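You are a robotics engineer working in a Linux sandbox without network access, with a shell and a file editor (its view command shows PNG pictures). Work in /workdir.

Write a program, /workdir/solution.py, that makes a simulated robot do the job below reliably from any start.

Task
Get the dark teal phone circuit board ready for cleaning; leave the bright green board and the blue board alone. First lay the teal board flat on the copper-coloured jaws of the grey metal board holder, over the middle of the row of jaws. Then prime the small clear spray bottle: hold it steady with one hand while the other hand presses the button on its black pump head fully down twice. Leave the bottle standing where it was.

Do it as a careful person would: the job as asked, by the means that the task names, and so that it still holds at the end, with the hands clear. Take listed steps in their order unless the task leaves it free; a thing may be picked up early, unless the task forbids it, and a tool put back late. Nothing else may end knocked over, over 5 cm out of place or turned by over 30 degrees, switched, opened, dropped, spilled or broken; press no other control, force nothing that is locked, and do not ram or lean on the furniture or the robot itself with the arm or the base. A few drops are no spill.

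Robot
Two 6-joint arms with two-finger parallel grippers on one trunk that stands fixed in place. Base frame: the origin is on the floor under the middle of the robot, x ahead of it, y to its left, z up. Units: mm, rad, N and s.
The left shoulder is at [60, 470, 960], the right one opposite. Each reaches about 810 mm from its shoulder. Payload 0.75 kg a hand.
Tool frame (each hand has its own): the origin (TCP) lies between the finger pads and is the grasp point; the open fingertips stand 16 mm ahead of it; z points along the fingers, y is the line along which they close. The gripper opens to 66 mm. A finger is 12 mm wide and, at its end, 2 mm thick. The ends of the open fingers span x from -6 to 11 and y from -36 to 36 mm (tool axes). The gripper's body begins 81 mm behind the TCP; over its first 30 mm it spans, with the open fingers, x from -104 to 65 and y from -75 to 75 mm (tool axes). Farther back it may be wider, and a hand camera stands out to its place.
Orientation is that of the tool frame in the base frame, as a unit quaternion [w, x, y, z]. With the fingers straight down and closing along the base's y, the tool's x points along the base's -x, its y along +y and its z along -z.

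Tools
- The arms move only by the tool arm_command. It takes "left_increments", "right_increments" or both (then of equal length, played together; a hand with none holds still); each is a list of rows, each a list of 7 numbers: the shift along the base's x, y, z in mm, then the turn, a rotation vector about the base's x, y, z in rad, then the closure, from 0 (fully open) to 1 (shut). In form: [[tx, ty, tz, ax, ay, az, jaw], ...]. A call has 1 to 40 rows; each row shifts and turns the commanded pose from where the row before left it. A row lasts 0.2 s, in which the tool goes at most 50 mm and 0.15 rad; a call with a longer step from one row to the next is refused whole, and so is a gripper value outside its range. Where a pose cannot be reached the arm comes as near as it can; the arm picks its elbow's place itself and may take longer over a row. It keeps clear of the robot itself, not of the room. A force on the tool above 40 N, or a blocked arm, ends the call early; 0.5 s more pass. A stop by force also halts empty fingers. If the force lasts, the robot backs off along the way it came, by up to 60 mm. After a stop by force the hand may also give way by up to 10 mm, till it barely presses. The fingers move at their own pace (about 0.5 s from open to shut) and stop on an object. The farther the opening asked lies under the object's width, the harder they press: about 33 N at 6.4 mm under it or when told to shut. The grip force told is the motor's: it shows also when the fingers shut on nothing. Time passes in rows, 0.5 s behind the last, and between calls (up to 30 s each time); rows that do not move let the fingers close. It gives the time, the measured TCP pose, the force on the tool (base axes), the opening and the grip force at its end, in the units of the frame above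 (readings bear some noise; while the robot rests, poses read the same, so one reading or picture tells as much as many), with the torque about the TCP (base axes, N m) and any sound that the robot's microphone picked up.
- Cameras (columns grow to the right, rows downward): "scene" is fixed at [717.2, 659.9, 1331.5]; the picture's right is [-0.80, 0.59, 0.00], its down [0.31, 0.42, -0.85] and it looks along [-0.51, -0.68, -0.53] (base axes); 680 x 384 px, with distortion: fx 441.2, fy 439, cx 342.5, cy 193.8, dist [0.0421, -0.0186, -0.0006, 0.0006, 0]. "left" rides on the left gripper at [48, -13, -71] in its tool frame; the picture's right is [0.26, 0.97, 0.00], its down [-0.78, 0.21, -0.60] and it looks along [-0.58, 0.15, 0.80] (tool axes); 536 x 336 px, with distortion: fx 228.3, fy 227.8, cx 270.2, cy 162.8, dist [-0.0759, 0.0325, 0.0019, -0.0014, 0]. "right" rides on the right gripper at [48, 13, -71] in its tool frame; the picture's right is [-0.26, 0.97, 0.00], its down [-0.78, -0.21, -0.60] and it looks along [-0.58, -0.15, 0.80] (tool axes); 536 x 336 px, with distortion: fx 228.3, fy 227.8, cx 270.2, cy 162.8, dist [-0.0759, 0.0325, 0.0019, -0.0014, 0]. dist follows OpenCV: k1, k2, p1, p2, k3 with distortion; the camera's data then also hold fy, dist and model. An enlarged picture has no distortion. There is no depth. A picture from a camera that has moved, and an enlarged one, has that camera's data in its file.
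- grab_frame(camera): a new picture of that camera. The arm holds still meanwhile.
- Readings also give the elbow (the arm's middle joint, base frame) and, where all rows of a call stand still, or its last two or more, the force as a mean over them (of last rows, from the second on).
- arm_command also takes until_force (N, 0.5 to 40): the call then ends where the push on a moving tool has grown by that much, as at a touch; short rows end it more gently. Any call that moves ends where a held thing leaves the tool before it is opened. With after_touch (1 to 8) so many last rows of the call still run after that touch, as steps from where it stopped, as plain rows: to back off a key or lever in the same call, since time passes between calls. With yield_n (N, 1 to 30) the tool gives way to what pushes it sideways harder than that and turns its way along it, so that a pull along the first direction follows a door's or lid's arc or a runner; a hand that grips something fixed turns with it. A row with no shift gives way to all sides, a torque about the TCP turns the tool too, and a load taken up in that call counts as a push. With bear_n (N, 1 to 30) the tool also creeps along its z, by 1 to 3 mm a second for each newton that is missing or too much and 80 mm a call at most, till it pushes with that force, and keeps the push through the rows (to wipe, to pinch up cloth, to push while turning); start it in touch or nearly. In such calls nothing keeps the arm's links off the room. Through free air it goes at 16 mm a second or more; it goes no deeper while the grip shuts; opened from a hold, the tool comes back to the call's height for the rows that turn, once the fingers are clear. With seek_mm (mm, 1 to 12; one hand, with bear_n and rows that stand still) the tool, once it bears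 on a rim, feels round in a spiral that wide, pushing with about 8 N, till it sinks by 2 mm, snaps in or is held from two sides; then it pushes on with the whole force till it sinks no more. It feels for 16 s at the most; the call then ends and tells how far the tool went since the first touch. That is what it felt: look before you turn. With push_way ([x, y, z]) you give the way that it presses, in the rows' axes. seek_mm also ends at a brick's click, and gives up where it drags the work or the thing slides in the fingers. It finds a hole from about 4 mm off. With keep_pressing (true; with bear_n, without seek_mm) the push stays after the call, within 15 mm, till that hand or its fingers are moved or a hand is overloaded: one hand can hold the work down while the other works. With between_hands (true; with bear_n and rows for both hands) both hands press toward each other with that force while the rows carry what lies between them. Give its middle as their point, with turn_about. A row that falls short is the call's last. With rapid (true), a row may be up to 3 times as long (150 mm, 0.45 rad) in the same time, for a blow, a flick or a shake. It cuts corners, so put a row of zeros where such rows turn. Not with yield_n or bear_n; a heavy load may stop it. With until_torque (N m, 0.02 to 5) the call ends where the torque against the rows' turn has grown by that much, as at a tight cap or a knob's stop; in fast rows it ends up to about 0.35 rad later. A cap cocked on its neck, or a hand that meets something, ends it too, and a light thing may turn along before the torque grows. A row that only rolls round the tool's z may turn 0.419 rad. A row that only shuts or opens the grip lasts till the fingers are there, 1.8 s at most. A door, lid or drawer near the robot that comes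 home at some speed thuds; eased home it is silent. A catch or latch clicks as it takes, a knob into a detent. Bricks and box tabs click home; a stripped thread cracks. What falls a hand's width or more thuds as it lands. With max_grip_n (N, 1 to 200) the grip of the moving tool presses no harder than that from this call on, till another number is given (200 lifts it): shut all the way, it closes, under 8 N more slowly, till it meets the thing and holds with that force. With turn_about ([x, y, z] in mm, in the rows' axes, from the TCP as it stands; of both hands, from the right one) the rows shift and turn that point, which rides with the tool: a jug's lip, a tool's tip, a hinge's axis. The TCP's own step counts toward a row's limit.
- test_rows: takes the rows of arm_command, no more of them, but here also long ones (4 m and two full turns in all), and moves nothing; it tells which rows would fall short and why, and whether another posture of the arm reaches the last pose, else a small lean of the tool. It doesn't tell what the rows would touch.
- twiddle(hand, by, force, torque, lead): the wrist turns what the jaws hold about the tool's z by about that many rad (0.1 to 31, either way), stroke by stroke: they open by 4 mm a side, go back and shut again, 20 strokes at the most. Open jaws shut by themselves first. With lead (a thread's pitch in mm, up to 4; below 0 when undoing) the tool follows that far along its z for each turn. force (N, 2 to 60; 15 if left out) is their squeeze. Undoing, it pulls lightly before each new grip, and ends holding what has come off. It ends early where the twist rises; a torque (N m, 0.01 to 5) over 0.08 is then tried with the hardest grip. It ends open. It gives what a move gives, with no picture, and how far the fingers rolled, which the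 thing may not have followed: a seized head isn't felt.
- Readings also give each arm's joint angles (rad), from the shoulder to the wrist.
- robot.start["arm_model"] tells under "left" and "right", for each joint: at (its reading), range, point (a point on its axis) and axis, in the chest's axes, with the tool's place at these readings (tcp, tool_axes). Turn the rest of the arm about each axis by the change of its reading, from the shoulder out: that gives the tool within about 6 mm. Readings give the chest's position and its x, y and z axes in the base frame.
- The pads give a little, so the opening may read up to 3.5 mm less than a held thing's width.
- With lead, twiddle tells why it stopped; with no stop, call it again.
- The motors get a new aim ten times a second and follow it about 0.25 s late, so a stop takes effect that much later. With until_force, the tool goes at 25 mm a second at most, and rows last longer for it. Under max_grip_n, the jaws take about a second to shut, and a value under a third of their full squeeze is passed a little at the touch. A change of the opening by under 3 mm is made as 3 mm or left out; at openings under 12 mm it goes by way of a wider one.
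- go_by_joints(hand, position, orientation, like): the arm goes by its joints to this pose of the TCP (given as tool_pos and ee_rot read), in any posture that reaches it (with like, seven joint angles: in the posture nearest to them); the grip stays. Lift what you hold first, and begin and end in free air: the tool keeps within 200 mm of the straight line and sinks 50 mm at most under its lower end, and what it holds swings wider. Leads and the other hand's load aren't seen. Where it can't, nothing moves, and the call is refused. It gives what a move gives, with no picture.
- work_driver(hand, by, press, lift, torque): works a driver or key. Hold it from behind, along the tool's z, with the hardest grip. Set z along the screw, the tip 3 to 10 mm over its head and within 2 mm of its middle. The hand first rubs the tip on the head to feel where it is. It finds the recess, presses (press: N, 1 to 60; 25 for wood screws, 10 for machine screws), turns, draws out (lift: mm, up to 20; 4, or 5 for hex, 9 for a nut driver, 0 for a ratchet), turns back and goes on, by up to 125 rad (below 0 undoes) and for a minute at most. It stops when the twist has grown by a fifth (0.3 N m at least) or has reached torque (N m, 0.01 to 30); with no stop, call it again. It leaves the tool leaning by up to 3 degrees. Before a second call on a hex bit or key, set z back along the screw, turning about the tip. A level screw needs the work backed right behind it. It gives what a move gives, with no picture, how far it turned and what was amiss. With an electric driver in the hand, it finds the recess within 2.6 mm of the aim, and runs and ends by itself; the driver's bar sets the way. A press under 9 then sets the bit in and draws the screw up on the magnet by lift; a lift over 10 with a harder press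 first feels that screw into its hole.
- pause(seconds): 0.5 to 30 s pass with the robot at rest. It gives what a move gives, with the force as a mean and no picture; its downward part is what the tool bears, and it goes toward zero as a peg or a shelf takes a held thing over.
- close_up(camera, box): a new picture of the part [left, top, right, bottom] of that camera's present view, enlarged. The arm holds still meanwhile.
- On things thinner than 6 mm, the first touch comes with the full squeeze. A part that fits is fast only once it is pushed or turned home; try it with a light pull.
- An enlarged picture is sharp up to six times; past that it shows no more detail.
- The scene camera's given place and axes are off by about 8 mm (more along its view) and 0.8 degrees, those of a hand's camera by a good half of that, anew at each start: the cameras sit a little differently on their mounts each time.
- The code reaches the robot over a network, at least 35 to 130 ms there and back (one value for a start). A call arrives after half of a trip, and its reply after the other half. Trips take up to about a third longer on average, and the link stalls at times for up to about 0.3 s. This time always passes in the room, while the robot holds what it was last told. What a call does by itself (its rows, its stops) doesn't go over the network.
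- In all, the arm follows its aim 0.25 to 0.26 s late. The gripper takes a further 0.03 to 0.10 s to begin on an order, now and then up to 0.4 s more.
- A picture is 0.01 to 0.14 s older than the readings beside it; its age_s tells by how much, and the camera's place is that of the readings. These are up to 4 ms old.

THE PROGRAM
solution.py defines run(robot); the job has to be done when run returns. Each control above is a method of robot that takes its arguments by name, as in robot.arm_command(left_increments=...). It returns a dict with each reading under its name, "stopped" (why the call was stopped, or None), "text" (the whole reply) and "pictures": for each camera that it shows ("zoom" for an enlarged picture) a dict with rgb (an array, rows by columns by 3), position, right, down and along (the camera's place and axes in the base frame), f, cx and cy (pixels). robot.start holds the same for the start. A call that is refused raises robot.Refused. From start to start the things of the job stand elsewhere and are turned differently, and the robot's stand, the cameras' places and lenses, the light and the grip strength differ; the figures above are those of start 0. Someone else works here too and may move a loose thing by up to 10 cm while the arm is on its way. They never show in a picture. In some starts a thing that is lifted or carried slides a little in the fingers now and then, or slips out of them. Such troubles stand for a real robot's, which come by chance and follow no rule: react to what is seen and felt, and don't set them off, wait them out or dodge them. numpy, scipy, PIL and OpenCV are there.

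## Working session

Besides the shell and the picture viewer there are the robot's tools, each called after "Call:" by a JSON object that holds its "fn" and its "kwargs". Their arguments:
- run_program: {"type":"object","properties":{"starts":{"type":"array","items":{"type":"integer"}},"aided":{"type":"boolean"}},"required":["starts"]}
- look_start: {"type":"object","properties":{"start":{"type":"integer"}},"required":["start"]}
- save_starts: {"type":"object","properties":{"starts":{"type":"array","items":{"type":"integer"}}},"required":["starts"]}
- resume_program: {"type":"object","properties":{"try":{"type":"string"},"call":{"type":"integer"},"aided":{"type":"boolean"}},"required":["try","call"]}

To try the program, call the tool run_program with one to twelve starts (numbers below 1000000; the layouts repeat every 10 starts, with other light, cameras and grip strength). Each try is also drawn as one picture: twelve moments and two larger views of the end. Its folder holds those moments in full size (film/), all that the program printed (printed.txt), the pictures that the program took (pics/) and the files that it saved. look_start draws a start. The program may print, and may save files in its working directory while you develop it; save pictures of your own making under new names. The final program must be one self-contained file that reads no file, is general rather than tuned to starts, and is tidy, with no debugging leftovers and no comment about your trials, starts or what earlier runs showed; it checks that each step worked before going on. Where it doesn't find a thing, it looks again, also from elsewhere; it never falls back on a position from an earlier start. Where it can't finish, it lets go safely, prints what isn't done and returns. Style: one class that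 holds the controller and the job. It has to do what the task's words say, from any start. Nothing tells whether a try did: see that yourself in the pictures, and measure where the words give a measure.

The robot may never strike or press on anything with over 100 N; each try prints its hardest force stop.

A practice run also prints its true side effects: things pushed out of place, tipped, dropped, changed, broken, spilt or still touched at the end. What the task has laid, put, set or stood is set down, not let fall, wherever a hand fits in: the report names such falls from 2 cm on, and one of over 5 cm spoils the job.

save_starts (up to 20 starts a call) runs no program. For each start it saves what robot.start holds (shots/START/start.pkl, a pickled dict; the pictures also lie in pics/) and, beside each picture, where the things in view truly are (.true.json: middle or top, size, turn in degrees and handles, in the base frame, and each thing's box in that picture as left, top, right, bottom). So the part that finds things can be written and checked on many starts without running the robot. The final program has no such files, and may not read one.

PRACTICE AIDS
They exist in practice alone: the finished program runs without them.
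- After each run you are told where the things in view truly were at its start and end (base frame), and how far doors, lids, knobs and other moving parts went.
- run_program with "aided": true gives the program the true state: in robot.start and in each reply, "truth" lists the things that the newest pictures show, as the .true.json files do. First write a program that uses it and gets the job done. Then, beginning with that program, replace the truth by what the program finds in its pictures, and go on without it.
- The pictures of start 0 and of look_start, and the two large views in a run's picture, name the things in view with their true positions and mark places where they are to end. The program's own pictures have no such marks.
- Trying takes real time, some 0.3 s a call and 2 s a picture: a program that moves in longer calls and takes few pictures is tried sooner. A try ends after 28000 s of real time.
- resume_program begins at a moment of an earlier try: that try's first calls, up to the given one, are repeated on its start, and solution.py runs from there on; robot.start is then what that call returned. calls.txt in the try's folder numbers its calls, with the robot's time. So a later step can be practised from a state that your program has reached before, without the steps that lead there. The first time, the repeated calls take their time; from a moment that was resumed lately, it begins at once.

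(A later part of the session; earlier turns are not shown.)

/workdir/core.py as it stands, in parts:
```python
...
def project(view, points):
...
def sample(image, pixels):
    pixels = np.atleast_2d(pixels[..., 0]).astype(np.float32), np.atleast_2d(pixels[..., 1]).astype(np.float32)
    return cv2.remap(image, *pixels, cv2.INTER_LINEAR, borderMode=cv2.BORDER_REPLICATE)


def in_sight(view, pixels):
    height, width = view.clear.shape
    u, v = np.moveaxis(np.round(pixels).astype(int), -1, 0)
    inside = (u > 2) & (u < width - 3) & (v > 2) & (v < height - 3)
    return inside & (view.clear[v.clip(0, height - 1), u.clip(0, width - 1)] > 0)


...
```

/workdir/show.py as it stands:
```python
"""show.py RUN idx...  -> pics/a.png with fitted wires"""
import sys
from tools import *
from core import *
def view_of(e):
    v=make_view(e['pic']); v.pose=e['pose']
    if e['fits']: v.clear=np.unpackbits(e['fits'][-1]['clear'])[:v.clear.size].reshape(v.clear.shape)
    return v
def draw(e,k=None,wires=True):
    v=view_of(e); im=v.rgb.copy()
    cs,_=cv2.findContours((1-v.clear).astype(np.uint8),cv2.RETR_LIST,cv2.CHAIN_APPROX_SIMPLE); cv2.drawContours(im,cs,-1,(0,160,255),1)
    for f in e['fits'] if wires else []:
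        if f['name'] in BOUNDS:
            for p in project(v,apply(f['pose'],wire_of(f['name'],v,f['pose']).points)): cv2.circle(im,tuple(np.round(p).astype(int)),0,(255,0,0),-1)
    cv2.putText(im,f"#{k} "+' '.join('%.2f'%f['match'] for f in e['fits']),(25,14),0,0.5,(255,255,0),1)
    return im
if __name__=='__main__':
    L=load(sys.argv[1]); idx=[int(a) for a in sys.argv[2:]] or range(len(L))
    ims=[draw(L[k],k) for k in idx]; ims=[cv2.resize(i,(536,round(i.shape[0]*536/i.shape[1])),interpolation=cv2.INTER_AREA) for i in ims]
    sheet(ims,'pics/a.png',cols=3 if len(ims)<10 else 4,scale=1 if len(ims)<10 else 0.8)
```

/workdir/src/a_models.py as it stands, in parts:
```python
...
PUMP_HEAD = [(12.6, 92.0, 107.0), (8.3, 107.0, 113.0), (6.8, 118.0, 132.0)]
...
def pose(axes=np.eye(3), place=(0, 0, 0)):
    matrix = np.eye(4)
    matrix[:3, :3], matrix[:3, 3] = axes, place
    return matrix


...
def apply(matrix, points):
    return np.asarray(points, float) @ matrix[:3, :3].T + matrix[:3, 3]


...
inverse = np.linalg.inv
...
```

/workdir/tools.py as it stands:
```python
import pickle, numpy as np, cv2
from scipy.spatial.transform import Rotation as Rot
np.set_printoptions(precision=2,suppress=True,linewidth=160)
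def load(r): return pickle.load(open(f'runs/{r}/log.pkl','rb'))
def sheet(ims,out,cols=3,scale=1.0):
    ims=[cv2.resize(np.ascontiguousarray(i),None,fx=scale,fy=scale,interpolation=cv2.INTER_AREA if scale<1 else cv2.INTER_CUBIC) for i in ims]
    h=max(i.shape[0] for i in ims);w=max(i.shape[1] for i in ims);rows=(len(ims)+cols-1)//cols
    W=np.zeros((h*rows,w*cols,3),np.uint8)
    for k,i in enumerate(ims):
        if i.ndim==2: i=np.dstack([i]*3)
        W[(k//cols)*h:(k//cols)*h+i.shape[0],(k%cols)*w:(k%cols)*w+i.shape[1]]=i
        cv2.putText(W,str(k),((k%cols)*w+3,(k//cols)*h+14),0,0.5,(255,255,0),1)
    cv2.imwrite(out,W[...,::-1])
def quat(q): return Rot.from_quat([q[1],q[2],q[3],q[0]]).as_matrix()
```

View /workdir/pics/a.png

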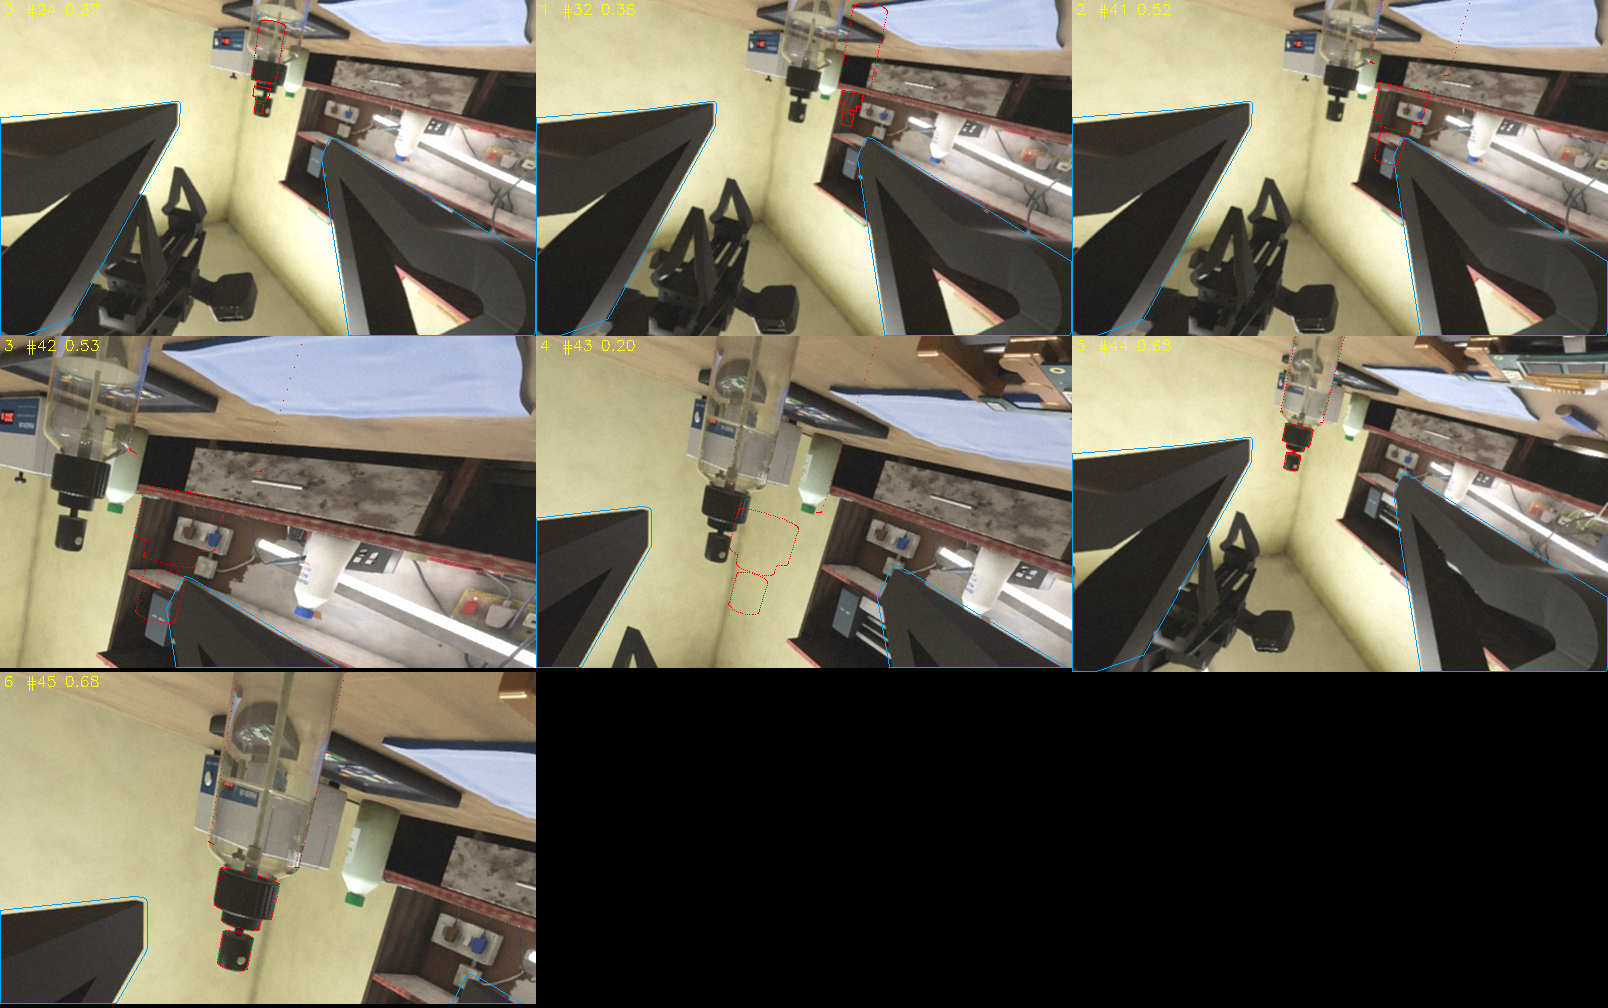

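```bash
cd /workdir && cat > dbg2.py <<'EOF'
from show import *
import glob,time
np.set_printoptions(precision=1,suppress=True)
def dark_share(v,P):
    eye=apply(inverse(P),v.pose[:3,3])
    pts=np.array([(r*0.6*np.cos(a),r*0.6*np.sin(a),z) for r,b,t in PUMP_HEAD for z in np.linspace(b+2,t-2,3) for a in np.arange(8)*np.pi/4])
    px=project(v,apply(P,pts)); ok=in_sight(v,px); c=sample(v.rgb,px)[0][ok].astype(float)
    if len(c)<5: return None
    return np.percentile(c.max(1),[50,80]), np.percentile(c.max(1)-c.min(1),[50,80])
for run in sorted(os.path.basename(os.path.dirname(p)) for p in glob.glob('runs/*/log.pkl')) if (os:=__import__('os')) else []:
    try: L=load(run)
    except Exception as ex: continue
    for k,e in enumerate(L):
        if not isinstance(e,dict) or not e.get('fits') or e['fits'][-1]['name']!='bottle' or 'clear' not in e['fits'][-1]: continue
        f=e['fits'][-1]; v=view_of(e)
        print(run,k,e['cam'],'zoom' if not np.any(v.distortion) else 'whole','%.2f %.2f'%(f['match'],f['shown']),f['pose'][:3,3],dark_share(v,f['pose']))
EOF
python3 dbg2.py | awk '{print}' | grep -v "scene whole" | cut -c1-150 | tail -75
```

```text
009_start2 1 scene zoom 0.88 1.00 [ 475.8 -107.6  738.2] (array([40. , 60.4]), array([7., 9.]))
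009_start3 1 scene zoom 0.86 1.00 [373.1 -84.4 719. ] (array([46. , 55.6]), array([4., 6.]))
009_start9 1 scene zoom 0.77 1.00 [ 432.1 -117.2  732.3] (array([40. , 52.6]), array([2., 4.]))
010_start1 1 scene zoom 0.87 1.00 [421.8 -96.5 740. ] (array([40. , 52.8]), array([2., 4.]))
010_start1 3 right whole 0.75 1.00 [ 449.7 -113.   734.3] (array([41., 45.]), array([6., 8.]))
010_start1 4 right zoom 0.80 1.00 [ 445.4 -113.7  736.4] (array([46., 49.]), array([7., 8.]))
010_start1 5 right zoom 0.76 1.00 [ 443.5 -112.2  736.4] (array([46., 48.]), array([5.5, 9. ]))
010_start1 7 left whole 0.63 0.74 [ 430.3 -119.3  734.7] (array([39., 43.]), array([6., 8.]))
010_start1 8 left zoom 0.59 0.74 [ 428.2 -114.8  734.4] (array([37. , 40.8]), array([7., 8.]))
010_start1 9 left zoom 0.69 0.80 [ 425.6 -110.4  734.9] (array([40. , 46.8]), array([6., 8.]))
010_start1 10 left zoom 0.56 0.79 [ 423.  -103.6  736.6] (array([38., 44.]), array([5.5, 7. ]))
010_start1 11 left zoom 0.60 0.78 [ 421.2 -101.7  736.5] (array([43. , 52.6]), array([6., 8.]))
010_start1 12 left zoom 0.72 0.79 [ 426.8 -104.9  737. ] (array([37.5, 46.8]), array([5. , 6.8]))
010_start1 13 left zoom 0.71 0.78 [ 426.8 -105.   737.2] (array([41.5, 51.6]), array([5., 6.]))
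010_start1 14 left zoom 0.69 0.77 [ 427.2 -106.4  737.2] (array([39. , 51.8]), array([5., 7.]))
010_start1 15 left zoom 0.71 0.76 [ 427.2 -105.1  737.2] (array([39. , 52.8]), array([5. , 6.8]))
010_start1 16 left zoom 0.73 0.67 [ 426.6 -107.5  737.8] (array([39., 51.]), array([5., 6.]))
010_start1 17 right zoom 0.70 1.00 [ 442.1 -111.8  738.3] (array([42.5, 45. ]), array([5., 7.]))
010_start1 18 right zoom 0.64 0.97 [ 443.9 -109.6  738.9] (array([39. , 42.8]), array([5. , 7.8]))
010_start1 19 right zoom 0.59 0.95 [ 442.8 -107.1  741. ] (array([41., 44.]), array([5., 8.]))
010_start1 20 right zoom 0.59 0.94 [ 442.9 -105.9  740.9] (array([35., 40.]), array([5., 8.]))
010_start1 33 right zoom 0.54 0.94 [ 442.7 -105.   741. ] (array([34., 40.]), array([5., 8.]))
011_start0 1 scene zoom 0.82 1.00 [459.  -81.5 727.1] (array([37., 46.]), array([3., 5.]))
011_start0 22 right whole 0.81 1.00 [485.  -35.6 737.1] (array([46. , 53.6]), array([7. , 8.8]))
011_start0 23 right zoom 0.71 1.00 [484.8 -35.9 739.3] (array([43. , 53.8]), array([6., 8.]))
011_start0 24 left whole 0.37 1.00 [ 607.5 -196.4  757.8] (array([58., 65.]), array([13., 20.]))
011_start0 25 left zoom 0.34 1.00 [ 603.6 -189.   759.2] (array([49.5, 62.4]), array([ 9., 13.]))
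011_start0 26 left zoom 0.26 0.89 [ 566.5 -132.5  750.6] (array([50., 68.]), array([ 9. , 12.8]))
011_start0 27 left zoom 0.37 1.00 [ 623.2 -193.1  759.1] (array([44. , 68.8]), array([10., 16.]))
011_start0 29 scene zoom 0.83 1.00 [459.5 -80.2 728.2] (array([38. , 44.8]), array([4., 6.]))
011_start0 30 right whole 0.81 1.00 [484.8 -35.2 736.4] (array([48. , 60.8]), array([8., 9.]))
011_start0 31 right zoom 0.78 1.00 [483.9 -35.3 739.4] (array([54. , 62.8]), array([ 8., 10.]))
011_start0 32 left whole 0.36 1.00 [604.1 -88.6 740.9] (array([66.5, 76.8]), array([18., 21.]))
011_start0 33 left zoom 0.28 1.00 [601.8 -89.2 741.2] (array([60. , 69.6]), array([16., 18.]))
011_start0 34 left zoom 0.31 0.97 [608.7 -49.5 748.8] (array([ 66. , 125.4]), array([21., 24.]))
011_start0 35 left zoom 0.27 1.00 [ 577.5 -141.1  755.5] (array([49., 63.]), array([ 9. , 12.8]))
011_start0 36 left zoom 0.29 1.00 [ 645.2 -122.4  748.7] (array([62.5, 67. ]), array([17.5, 21. ]))
011_start0 38 scene zoom 0.83 1.00 [459.5 -80.2 728.2] (array([39., 45.]), array([4., 6.]))
011_start0 39 right whole 0.79 1.00 [484.3 -35.6 737.4] (array([46. , 54.8]), array([7., 9.]))
011_start0 40 right zoom 0.79 1.00 [484.1 -35.5 739.5] (array([43., 51.]), array([7. , 8.8]))
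011_start0 41 left whole 0.52 0.68 [471.9  24.4 739.1] (array([ 75. , 138.2]), array([22. , 30.4]))
011_start0 42 left zoom 0.53 0.68 [473.   23.5 739.2] (array([ 64. , 123.6]), array([19. , 25.2]))
011_start0 43 left zoom 0.20 0.77 [475.4  24.4 734.3] (array([193., 197.]), array([55., 56.]))
011_start0 44 left whole 0.68 0.80 [497.8 -49.7 734.5] (array([56. , 67.8]), array([ 9.5, 12. ]))
011_start0 45 left zoom 0.68 0.79 [495.3 -46.3 734.6] (array([47. , 60.6]), array([8. , 9.8]))
011_start2 1 scene zoom 0.94 1.00 [ 477.3 -105.3  742. ] (array([39. , 60.8]), array([7., 9.]))
011_start2 28 right whole 0.74 1.00 [ 484.3 -101.1  736.6] (array([42., 52.]), array([3.5, 5. ]))
011_start2 29 right zoom 0.73 1.00 [ 484.6 -100.8  737.5] (array([41. , 50.8]), array([3., 5.]))
011_start2 30 left whole 0.71 0.77 [503.9 -84.7 733.9] (array([48., 54.]), array([10., 12.]))
011_start2 31 left zoom 0.77 0.77 [502.9 -81.6 733.9] (array([39., 43.]), array([8., 9.]))
011_start2 32 left zoom 0.76 0.79 [500.3 -84.4 734.1] (array([42., 48.]), array([ 8., 10.]))
011_start2 33 left zoom 0.81 0.79 [500.7 -86.  736.3] (array([47., 55.]), array([ 9., 11.]))
011_start2 34 left zoom 0.68 0.78 [498.7 -86.1 737. ] (array([43., 52.]), array([7., 9.]))
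011_start2 35 left zoom 0.77 0.77 [497.8 -85.  737.3] (array([45., 55.]), array([ 8., 10.]))
011_start2 36 right zoom 0.69 1.00 [483.1 -99.9 739.4] (array([42., 44.]), array([2. , 3.8]))
011_start2 37 right zoom 0.64 0.98 [ 483.6 -100.   739.7] (array([43., 45.]), array([2. , 3.8]))
011_start2 38 right zoom 0.58 0.94 [482.1 -99.6 740. ] (array([37., 41.]), array([2., 4.]))
011_start2 39 right zoom 0.63 0.96 [481.6 -99.3 741.3] (array([38., 42.]), array([2., 4.]))
011_start7 1 scene zoom 0.86 1.00 [383.4 -40.  724.7] (array([43., 57.]), array([2., 5.]))
011_start7 22 right whole 0.72 1.00 [369.  -29.2 739.4] (array([51., 54.]), array([7. , 9.8]))
011_start7 23 right zoom 0.72 1.00 [367.6 -28.9 742.7] (array([52., 55.]), array([6. , 8.8]))
011_start7 24 left whole 0.45 1.00 [ 538.1 -141.3  743.7] (array([50. , 91.8]), array([12.5, 38.8]))
011_start7 25 left zoom 0.40 1.00 [ 552.3 -138.6  745.7] (array([46., 83.]), array([10. , 38.8]))
011_start7 27 scene zoom 0.87 1.00 [382.9 -40.4 723.8] (array([43. , 51.8]), array([3., 5.]))
011_start7 28 right whole 0.84 1.00 [367.3 -30.1 742.1] (array([64., 69.]), array([5., 8.]))
011_start7 29 right zoom 0.86 1.00 [367.3 -30.  743.7] (array([63., 67.]), array([4., 8.]))
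011_start7 30 left whole 0.45 1.00 [ 532.4 -136.2  745.7] (array([51., 90.]), array([12.5, 38. ]))
011_start7 31 left zoom 0.39 1.00 [ 529.5 -139.5  745.8] (array([58., 97.]), array([13., 47.]))
011_start7 32 left zoom 0.39 1.00 [476.1 -73.9 745.9] (array([45. , 90.8]), array([ 9.5, 38. ]))
011_start7 34 scene zoom 0.87 1.00 [383.  -40.3 724. ] (array([44., 55.]), array([3., 5.]))
011_start7 35 right whole 0.74 1.00 [368.7 -29.  739.7] (array([54. , 57.8]), array([7., 9.]))
011_start7 36 right zoom 0.73 1.00 [367.8 -29.1 743.4] (array([49., 52.]), array([6., 8.]))
011_start7 37 left whole 0.44 1.00 [ 536.9 -127.6  745.6] (array([48.5, 90. ]), array([11., 38.]))
011_start7 38 left zoom 0.42 1.00 [ 534.7 -122.7  746.4] (array([53.5, 94.8]), array([12., 43.]))
011_start7 39 left zoom 0.38 1.00 [ 531.7 -141.6  745.1] (array([53. , 89.8]), array([12., 45.]))
```

```bash
cd /workdir && cat test_plan.py; ls shots/0 shots/0/* | head; python3 - <<'EOF'
import json,glob
for s in range(10):
    f=glob.glob(f'/workdir/shots/{s}/**/*scene.true.json',recursive=True)[0]
    t=json.load(open(f))
    if s==0: print(json.dumps(t)[:2500])
EOF
```

```text
import time
from test_scene import *
for s in range(10):
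    d=pickle.load(open(f'shots/{s}/start.pkl','rb')); T=truth(s)
    P={n:pose(turn(UP*np.radians(y)),[c[0],c[1],740]) for n,(c,y) in T.items()}
    arm=make_arm(d,'left'); t0=time.time(); out=[]
    for yaw in (0,np.pi):
      for lean in np.radians(range(-30,31,5)):
        g=board_grip(yaw,lean); a=posture(arm,P['board']@g)
        if a is None: continue
        for end in (0,np.pi):
            lay=P['holder']@pose(turn(UP*end),[0,0,JAW_TOP])@g
            b=posture(arm,lay)
            if b is None: continue
            r=min(room(arm,a),room(arm,b)); c=min(clearance(x,{'bottle':P['bottle']}) for x in (P['board']@g,lay))
            out.append((round(np.degrees(lean)),round(yaw),round(end),round(r,2),round(c),round(b[5]-a[5],1)))
    out=[o for o in out if o[3]>0.08 and abs(o[5])<3]; out.sort(key=lambda o:abs(o[0]))
    print(s,round(time.time()-t0,2),out[:6])
shots/0/start.pkl

shots/0:
pics
start.pkl

shots/0/pics:
000_left.json
000_left.png
000_left.true.json
{"time_s": 0.0, "things": [{"name": "phone mainboard", "centre": [354.0, 294.0, 742.0], "size": [118.0, 50.0, 3.0], "yaw": 97.0, "tilt": 0, "foot_top_z": [740.0, 743.0], "box": [352, 307, 421, 344]}, {"name": "board holder jaws", "top": [521.0, 100.0, 760.0], "size": [48.0, 60.0], "yaw": -90.0}, {"name": "small spray bottle", "centre": [480.0, -50.0, 792.0], "size": [38.0, 38.0, 104.0], "yaw": -90.0, "tilt": 0, "foot_top_z": [740.0, 844.0], "box": [220, 212, 244, 255]}, {"name": "spray button", "centre": [480.0, -50.0, 865.0], "handles": [[480.0, -50.0, 872.0]], "moves": "slides", "axis": [0.0, 0.0, -1.0], "now": -0.0, "shut_open": [0.0, 4.0], "box": [223, 196, 230, 207]}, {"name": "spray pump head", "centre": [480.0, -50.0, 800.0], "size": [25.0, 25.0, 106.0], "yaw": -90.0, "tilt": 0, "foot_top_z": [747.0,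 853.0], "box": [221, 204, 235, 228]}, {"name": "chip clamp slider", "centre": [473.0, 146.0, 757.0], "handles": [[473.0, 145.0, 758.0]], "moves": "slides", "axis": [0.0, -1.0, 0.0], "now": 0.0, "shut_open": [0.0, 20.0], "box": [277, 291, 290, 302]}, {"name": "chip clamp lever", "centre": [469.0, 83.0, 757.0], "handles": [[473.0, 80.0, 758.0]], "moves": "turns", "axis": [0.0, 0.0, 1.0], "pivot": [465.0, 86.0, 756.0], "now": 0.0, "shut_open": [0.0, 80.0], "box": [264, 275, 273, 279]}, {"name": "left holder jaw", "centre": [521.0, 129.0, 757.0], "moves": "slides", "axis": [0.0, 1.0, 0.0], "now": 0.0, "shut_open": [-4.0, 16.0], "box": [240, 293, 269, 312]}, {"name": "circuit board holder", "centre": [501.0, 100.0, 752.0], "size": [136.0, 93.0, 24.0], "yaw": -90.0, "tilt": 0, "foot_top_z": [740.0, 763.0], "box": [219, 262, 299, 329]}, {"name": "holder screw knob", "centre": [521.0, 143.0, 751.0], "handles": [[521.0, 180.0, 751.0]], "moves": "turns", "axis": [0.0, 1.0, 0.0], "pivot": [521.0, 180.0, 751.0], "now": 0.0, "shut_open": [-480.0, 1920.0], "box": [234, 277, 275, 328]}, {"name": "right holder jaw", "centre": [521.0, 71.0, 757.0], "moves": "slides", "axis": [0.0, -1.0, 0.0], "now": -0.0, "shut_open": [-4.0, 16.0], "box": [226, 275, 256, 293]}]}
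```

```bash
cd /workdir && cat test_scene.py | head -40; python3 - <<'EOF'
import json,glob
for s in range(10):
    f=glob.glob(f'/workdir/shots/{s}/**/*scene.true.json',recursive=True)[0]
    t={x['name']:x for x in json.load(open(f))['things']}
    b=t['phone mainboard']; h=t['board holder jaws']
    print(s,b['centre'],b['yaw'],h['top'],t['small spray bottle']['centre'], 'along',b['centre'][1]-h['top'][1])
EOF
```

```text
import sys,json,time,pickle
from core import *
np.set_printoptions(precision=2,suppress=True,linewidth=160)
def truth(s):
    T={}
    for c in ['scene','left','right']:
        for t in json.load(open(f'shots/{s}/pics/000_{c}.true.json'))['things']:
            if t['name']=='phone mainboard' and t['centre'][1]<-150: continue
            T[t['name']]=t
    return {'board':(T['phone mainboard']['centre'],T['phone mainboard']['yaw']),'holder':(T['board holder jaws']['top'],-90),'bottle':(T['small spray bottle']['centre'],0)}
if __name__=='__main__':
  for s in map(int,sys.argv[1:]):
    d=pickle.load(open(f'shots/{s}/start.pkl','rb')); v=make_view(d['pictures']['scene']); T=truth(s); out=f'{s}:'
    for name in ('board','holder','bottle'):
        t0=time.time(); G=guess_places(v,name,BENCH_AREA,740); t1=time.time()-t0
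        c,yaw=T[name]
        ok=[k for k,g in enumerate(G) if np.linalg.norm(g[:2,3]-c[:2])<45 and (name=='bottle' or abs((np.degrees(np.arctan2(g[1,0],g[0,0]))-yaw+180)%360-180)<10)]
        F=[fit(v,wire_of(name,v,g),g,[20,20,10,.015,.015,.2],(4,3,2,1)) for g in G]
        good=[F[k].rank for k in ok]; bad=[f.rank for k,f in enumerate(F) if k not in ok]
        e=F[ok[0]].pose[:3,3]-[c[0],c[1],740] if ok else None
        out+=f' {name} {ok[:1]} {max(good,default=0):.2f}/{max(bad,default=0):.2f} {np.round(e) if ok else None} {t1:.1f}s |'
    print(out)
0 [354.0, 294.0, 742.0] 97.0 [521.0, 100.0, 760.0] [480.0, -50.0, 792.0] along 194.0
1 [517.0, 237.0, 742.0] 118.0 [471.0, 50.0, 760.0] [430.0, -100.0, 792.0] along 187.0
2 [523.0, 337.0, 742.0] 141.0 [521.0, 50.0, 760.0] [480.0, -100.0, 792.0] along 287.0
3 [275.0, 228.0, 742.0] -24.0 [421.0, 50.0, 760.0] [380.0, -100.0, 792.0] along 178.0
4 [307.0, 281.0, 742.0] 178.0 [421.0, 50.0, 760.0] [380.0, -100.0, 792.0] along 231.0
5 [456.0, 244.0, 742.0] 25.0 [521.0, 50.0, 760.0] [480.0, -100.0, 792.0] along 194.0
6 [441.0, 294.0, 742.0] -143.0 [521.0, 50.0, 760.0] [480.0, -100.0, 792.0] along 244.0
7 [535.0, -266.0, 746.0] -89.0 [421.0, 100.0, 760.0] [380.0, -50.0, 792.0] along -366.0
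8 [585.0, -316.0, 746.0] -89.0 [471.0, 50.0, 760.0] [430.0, -100.0, 792.0] along -366.0
9 [512.0, 283.0, 742.0] -22.0 [471.0, 50.0, 760.0] [430.0, -100.0, 792.0] along 233.0
```

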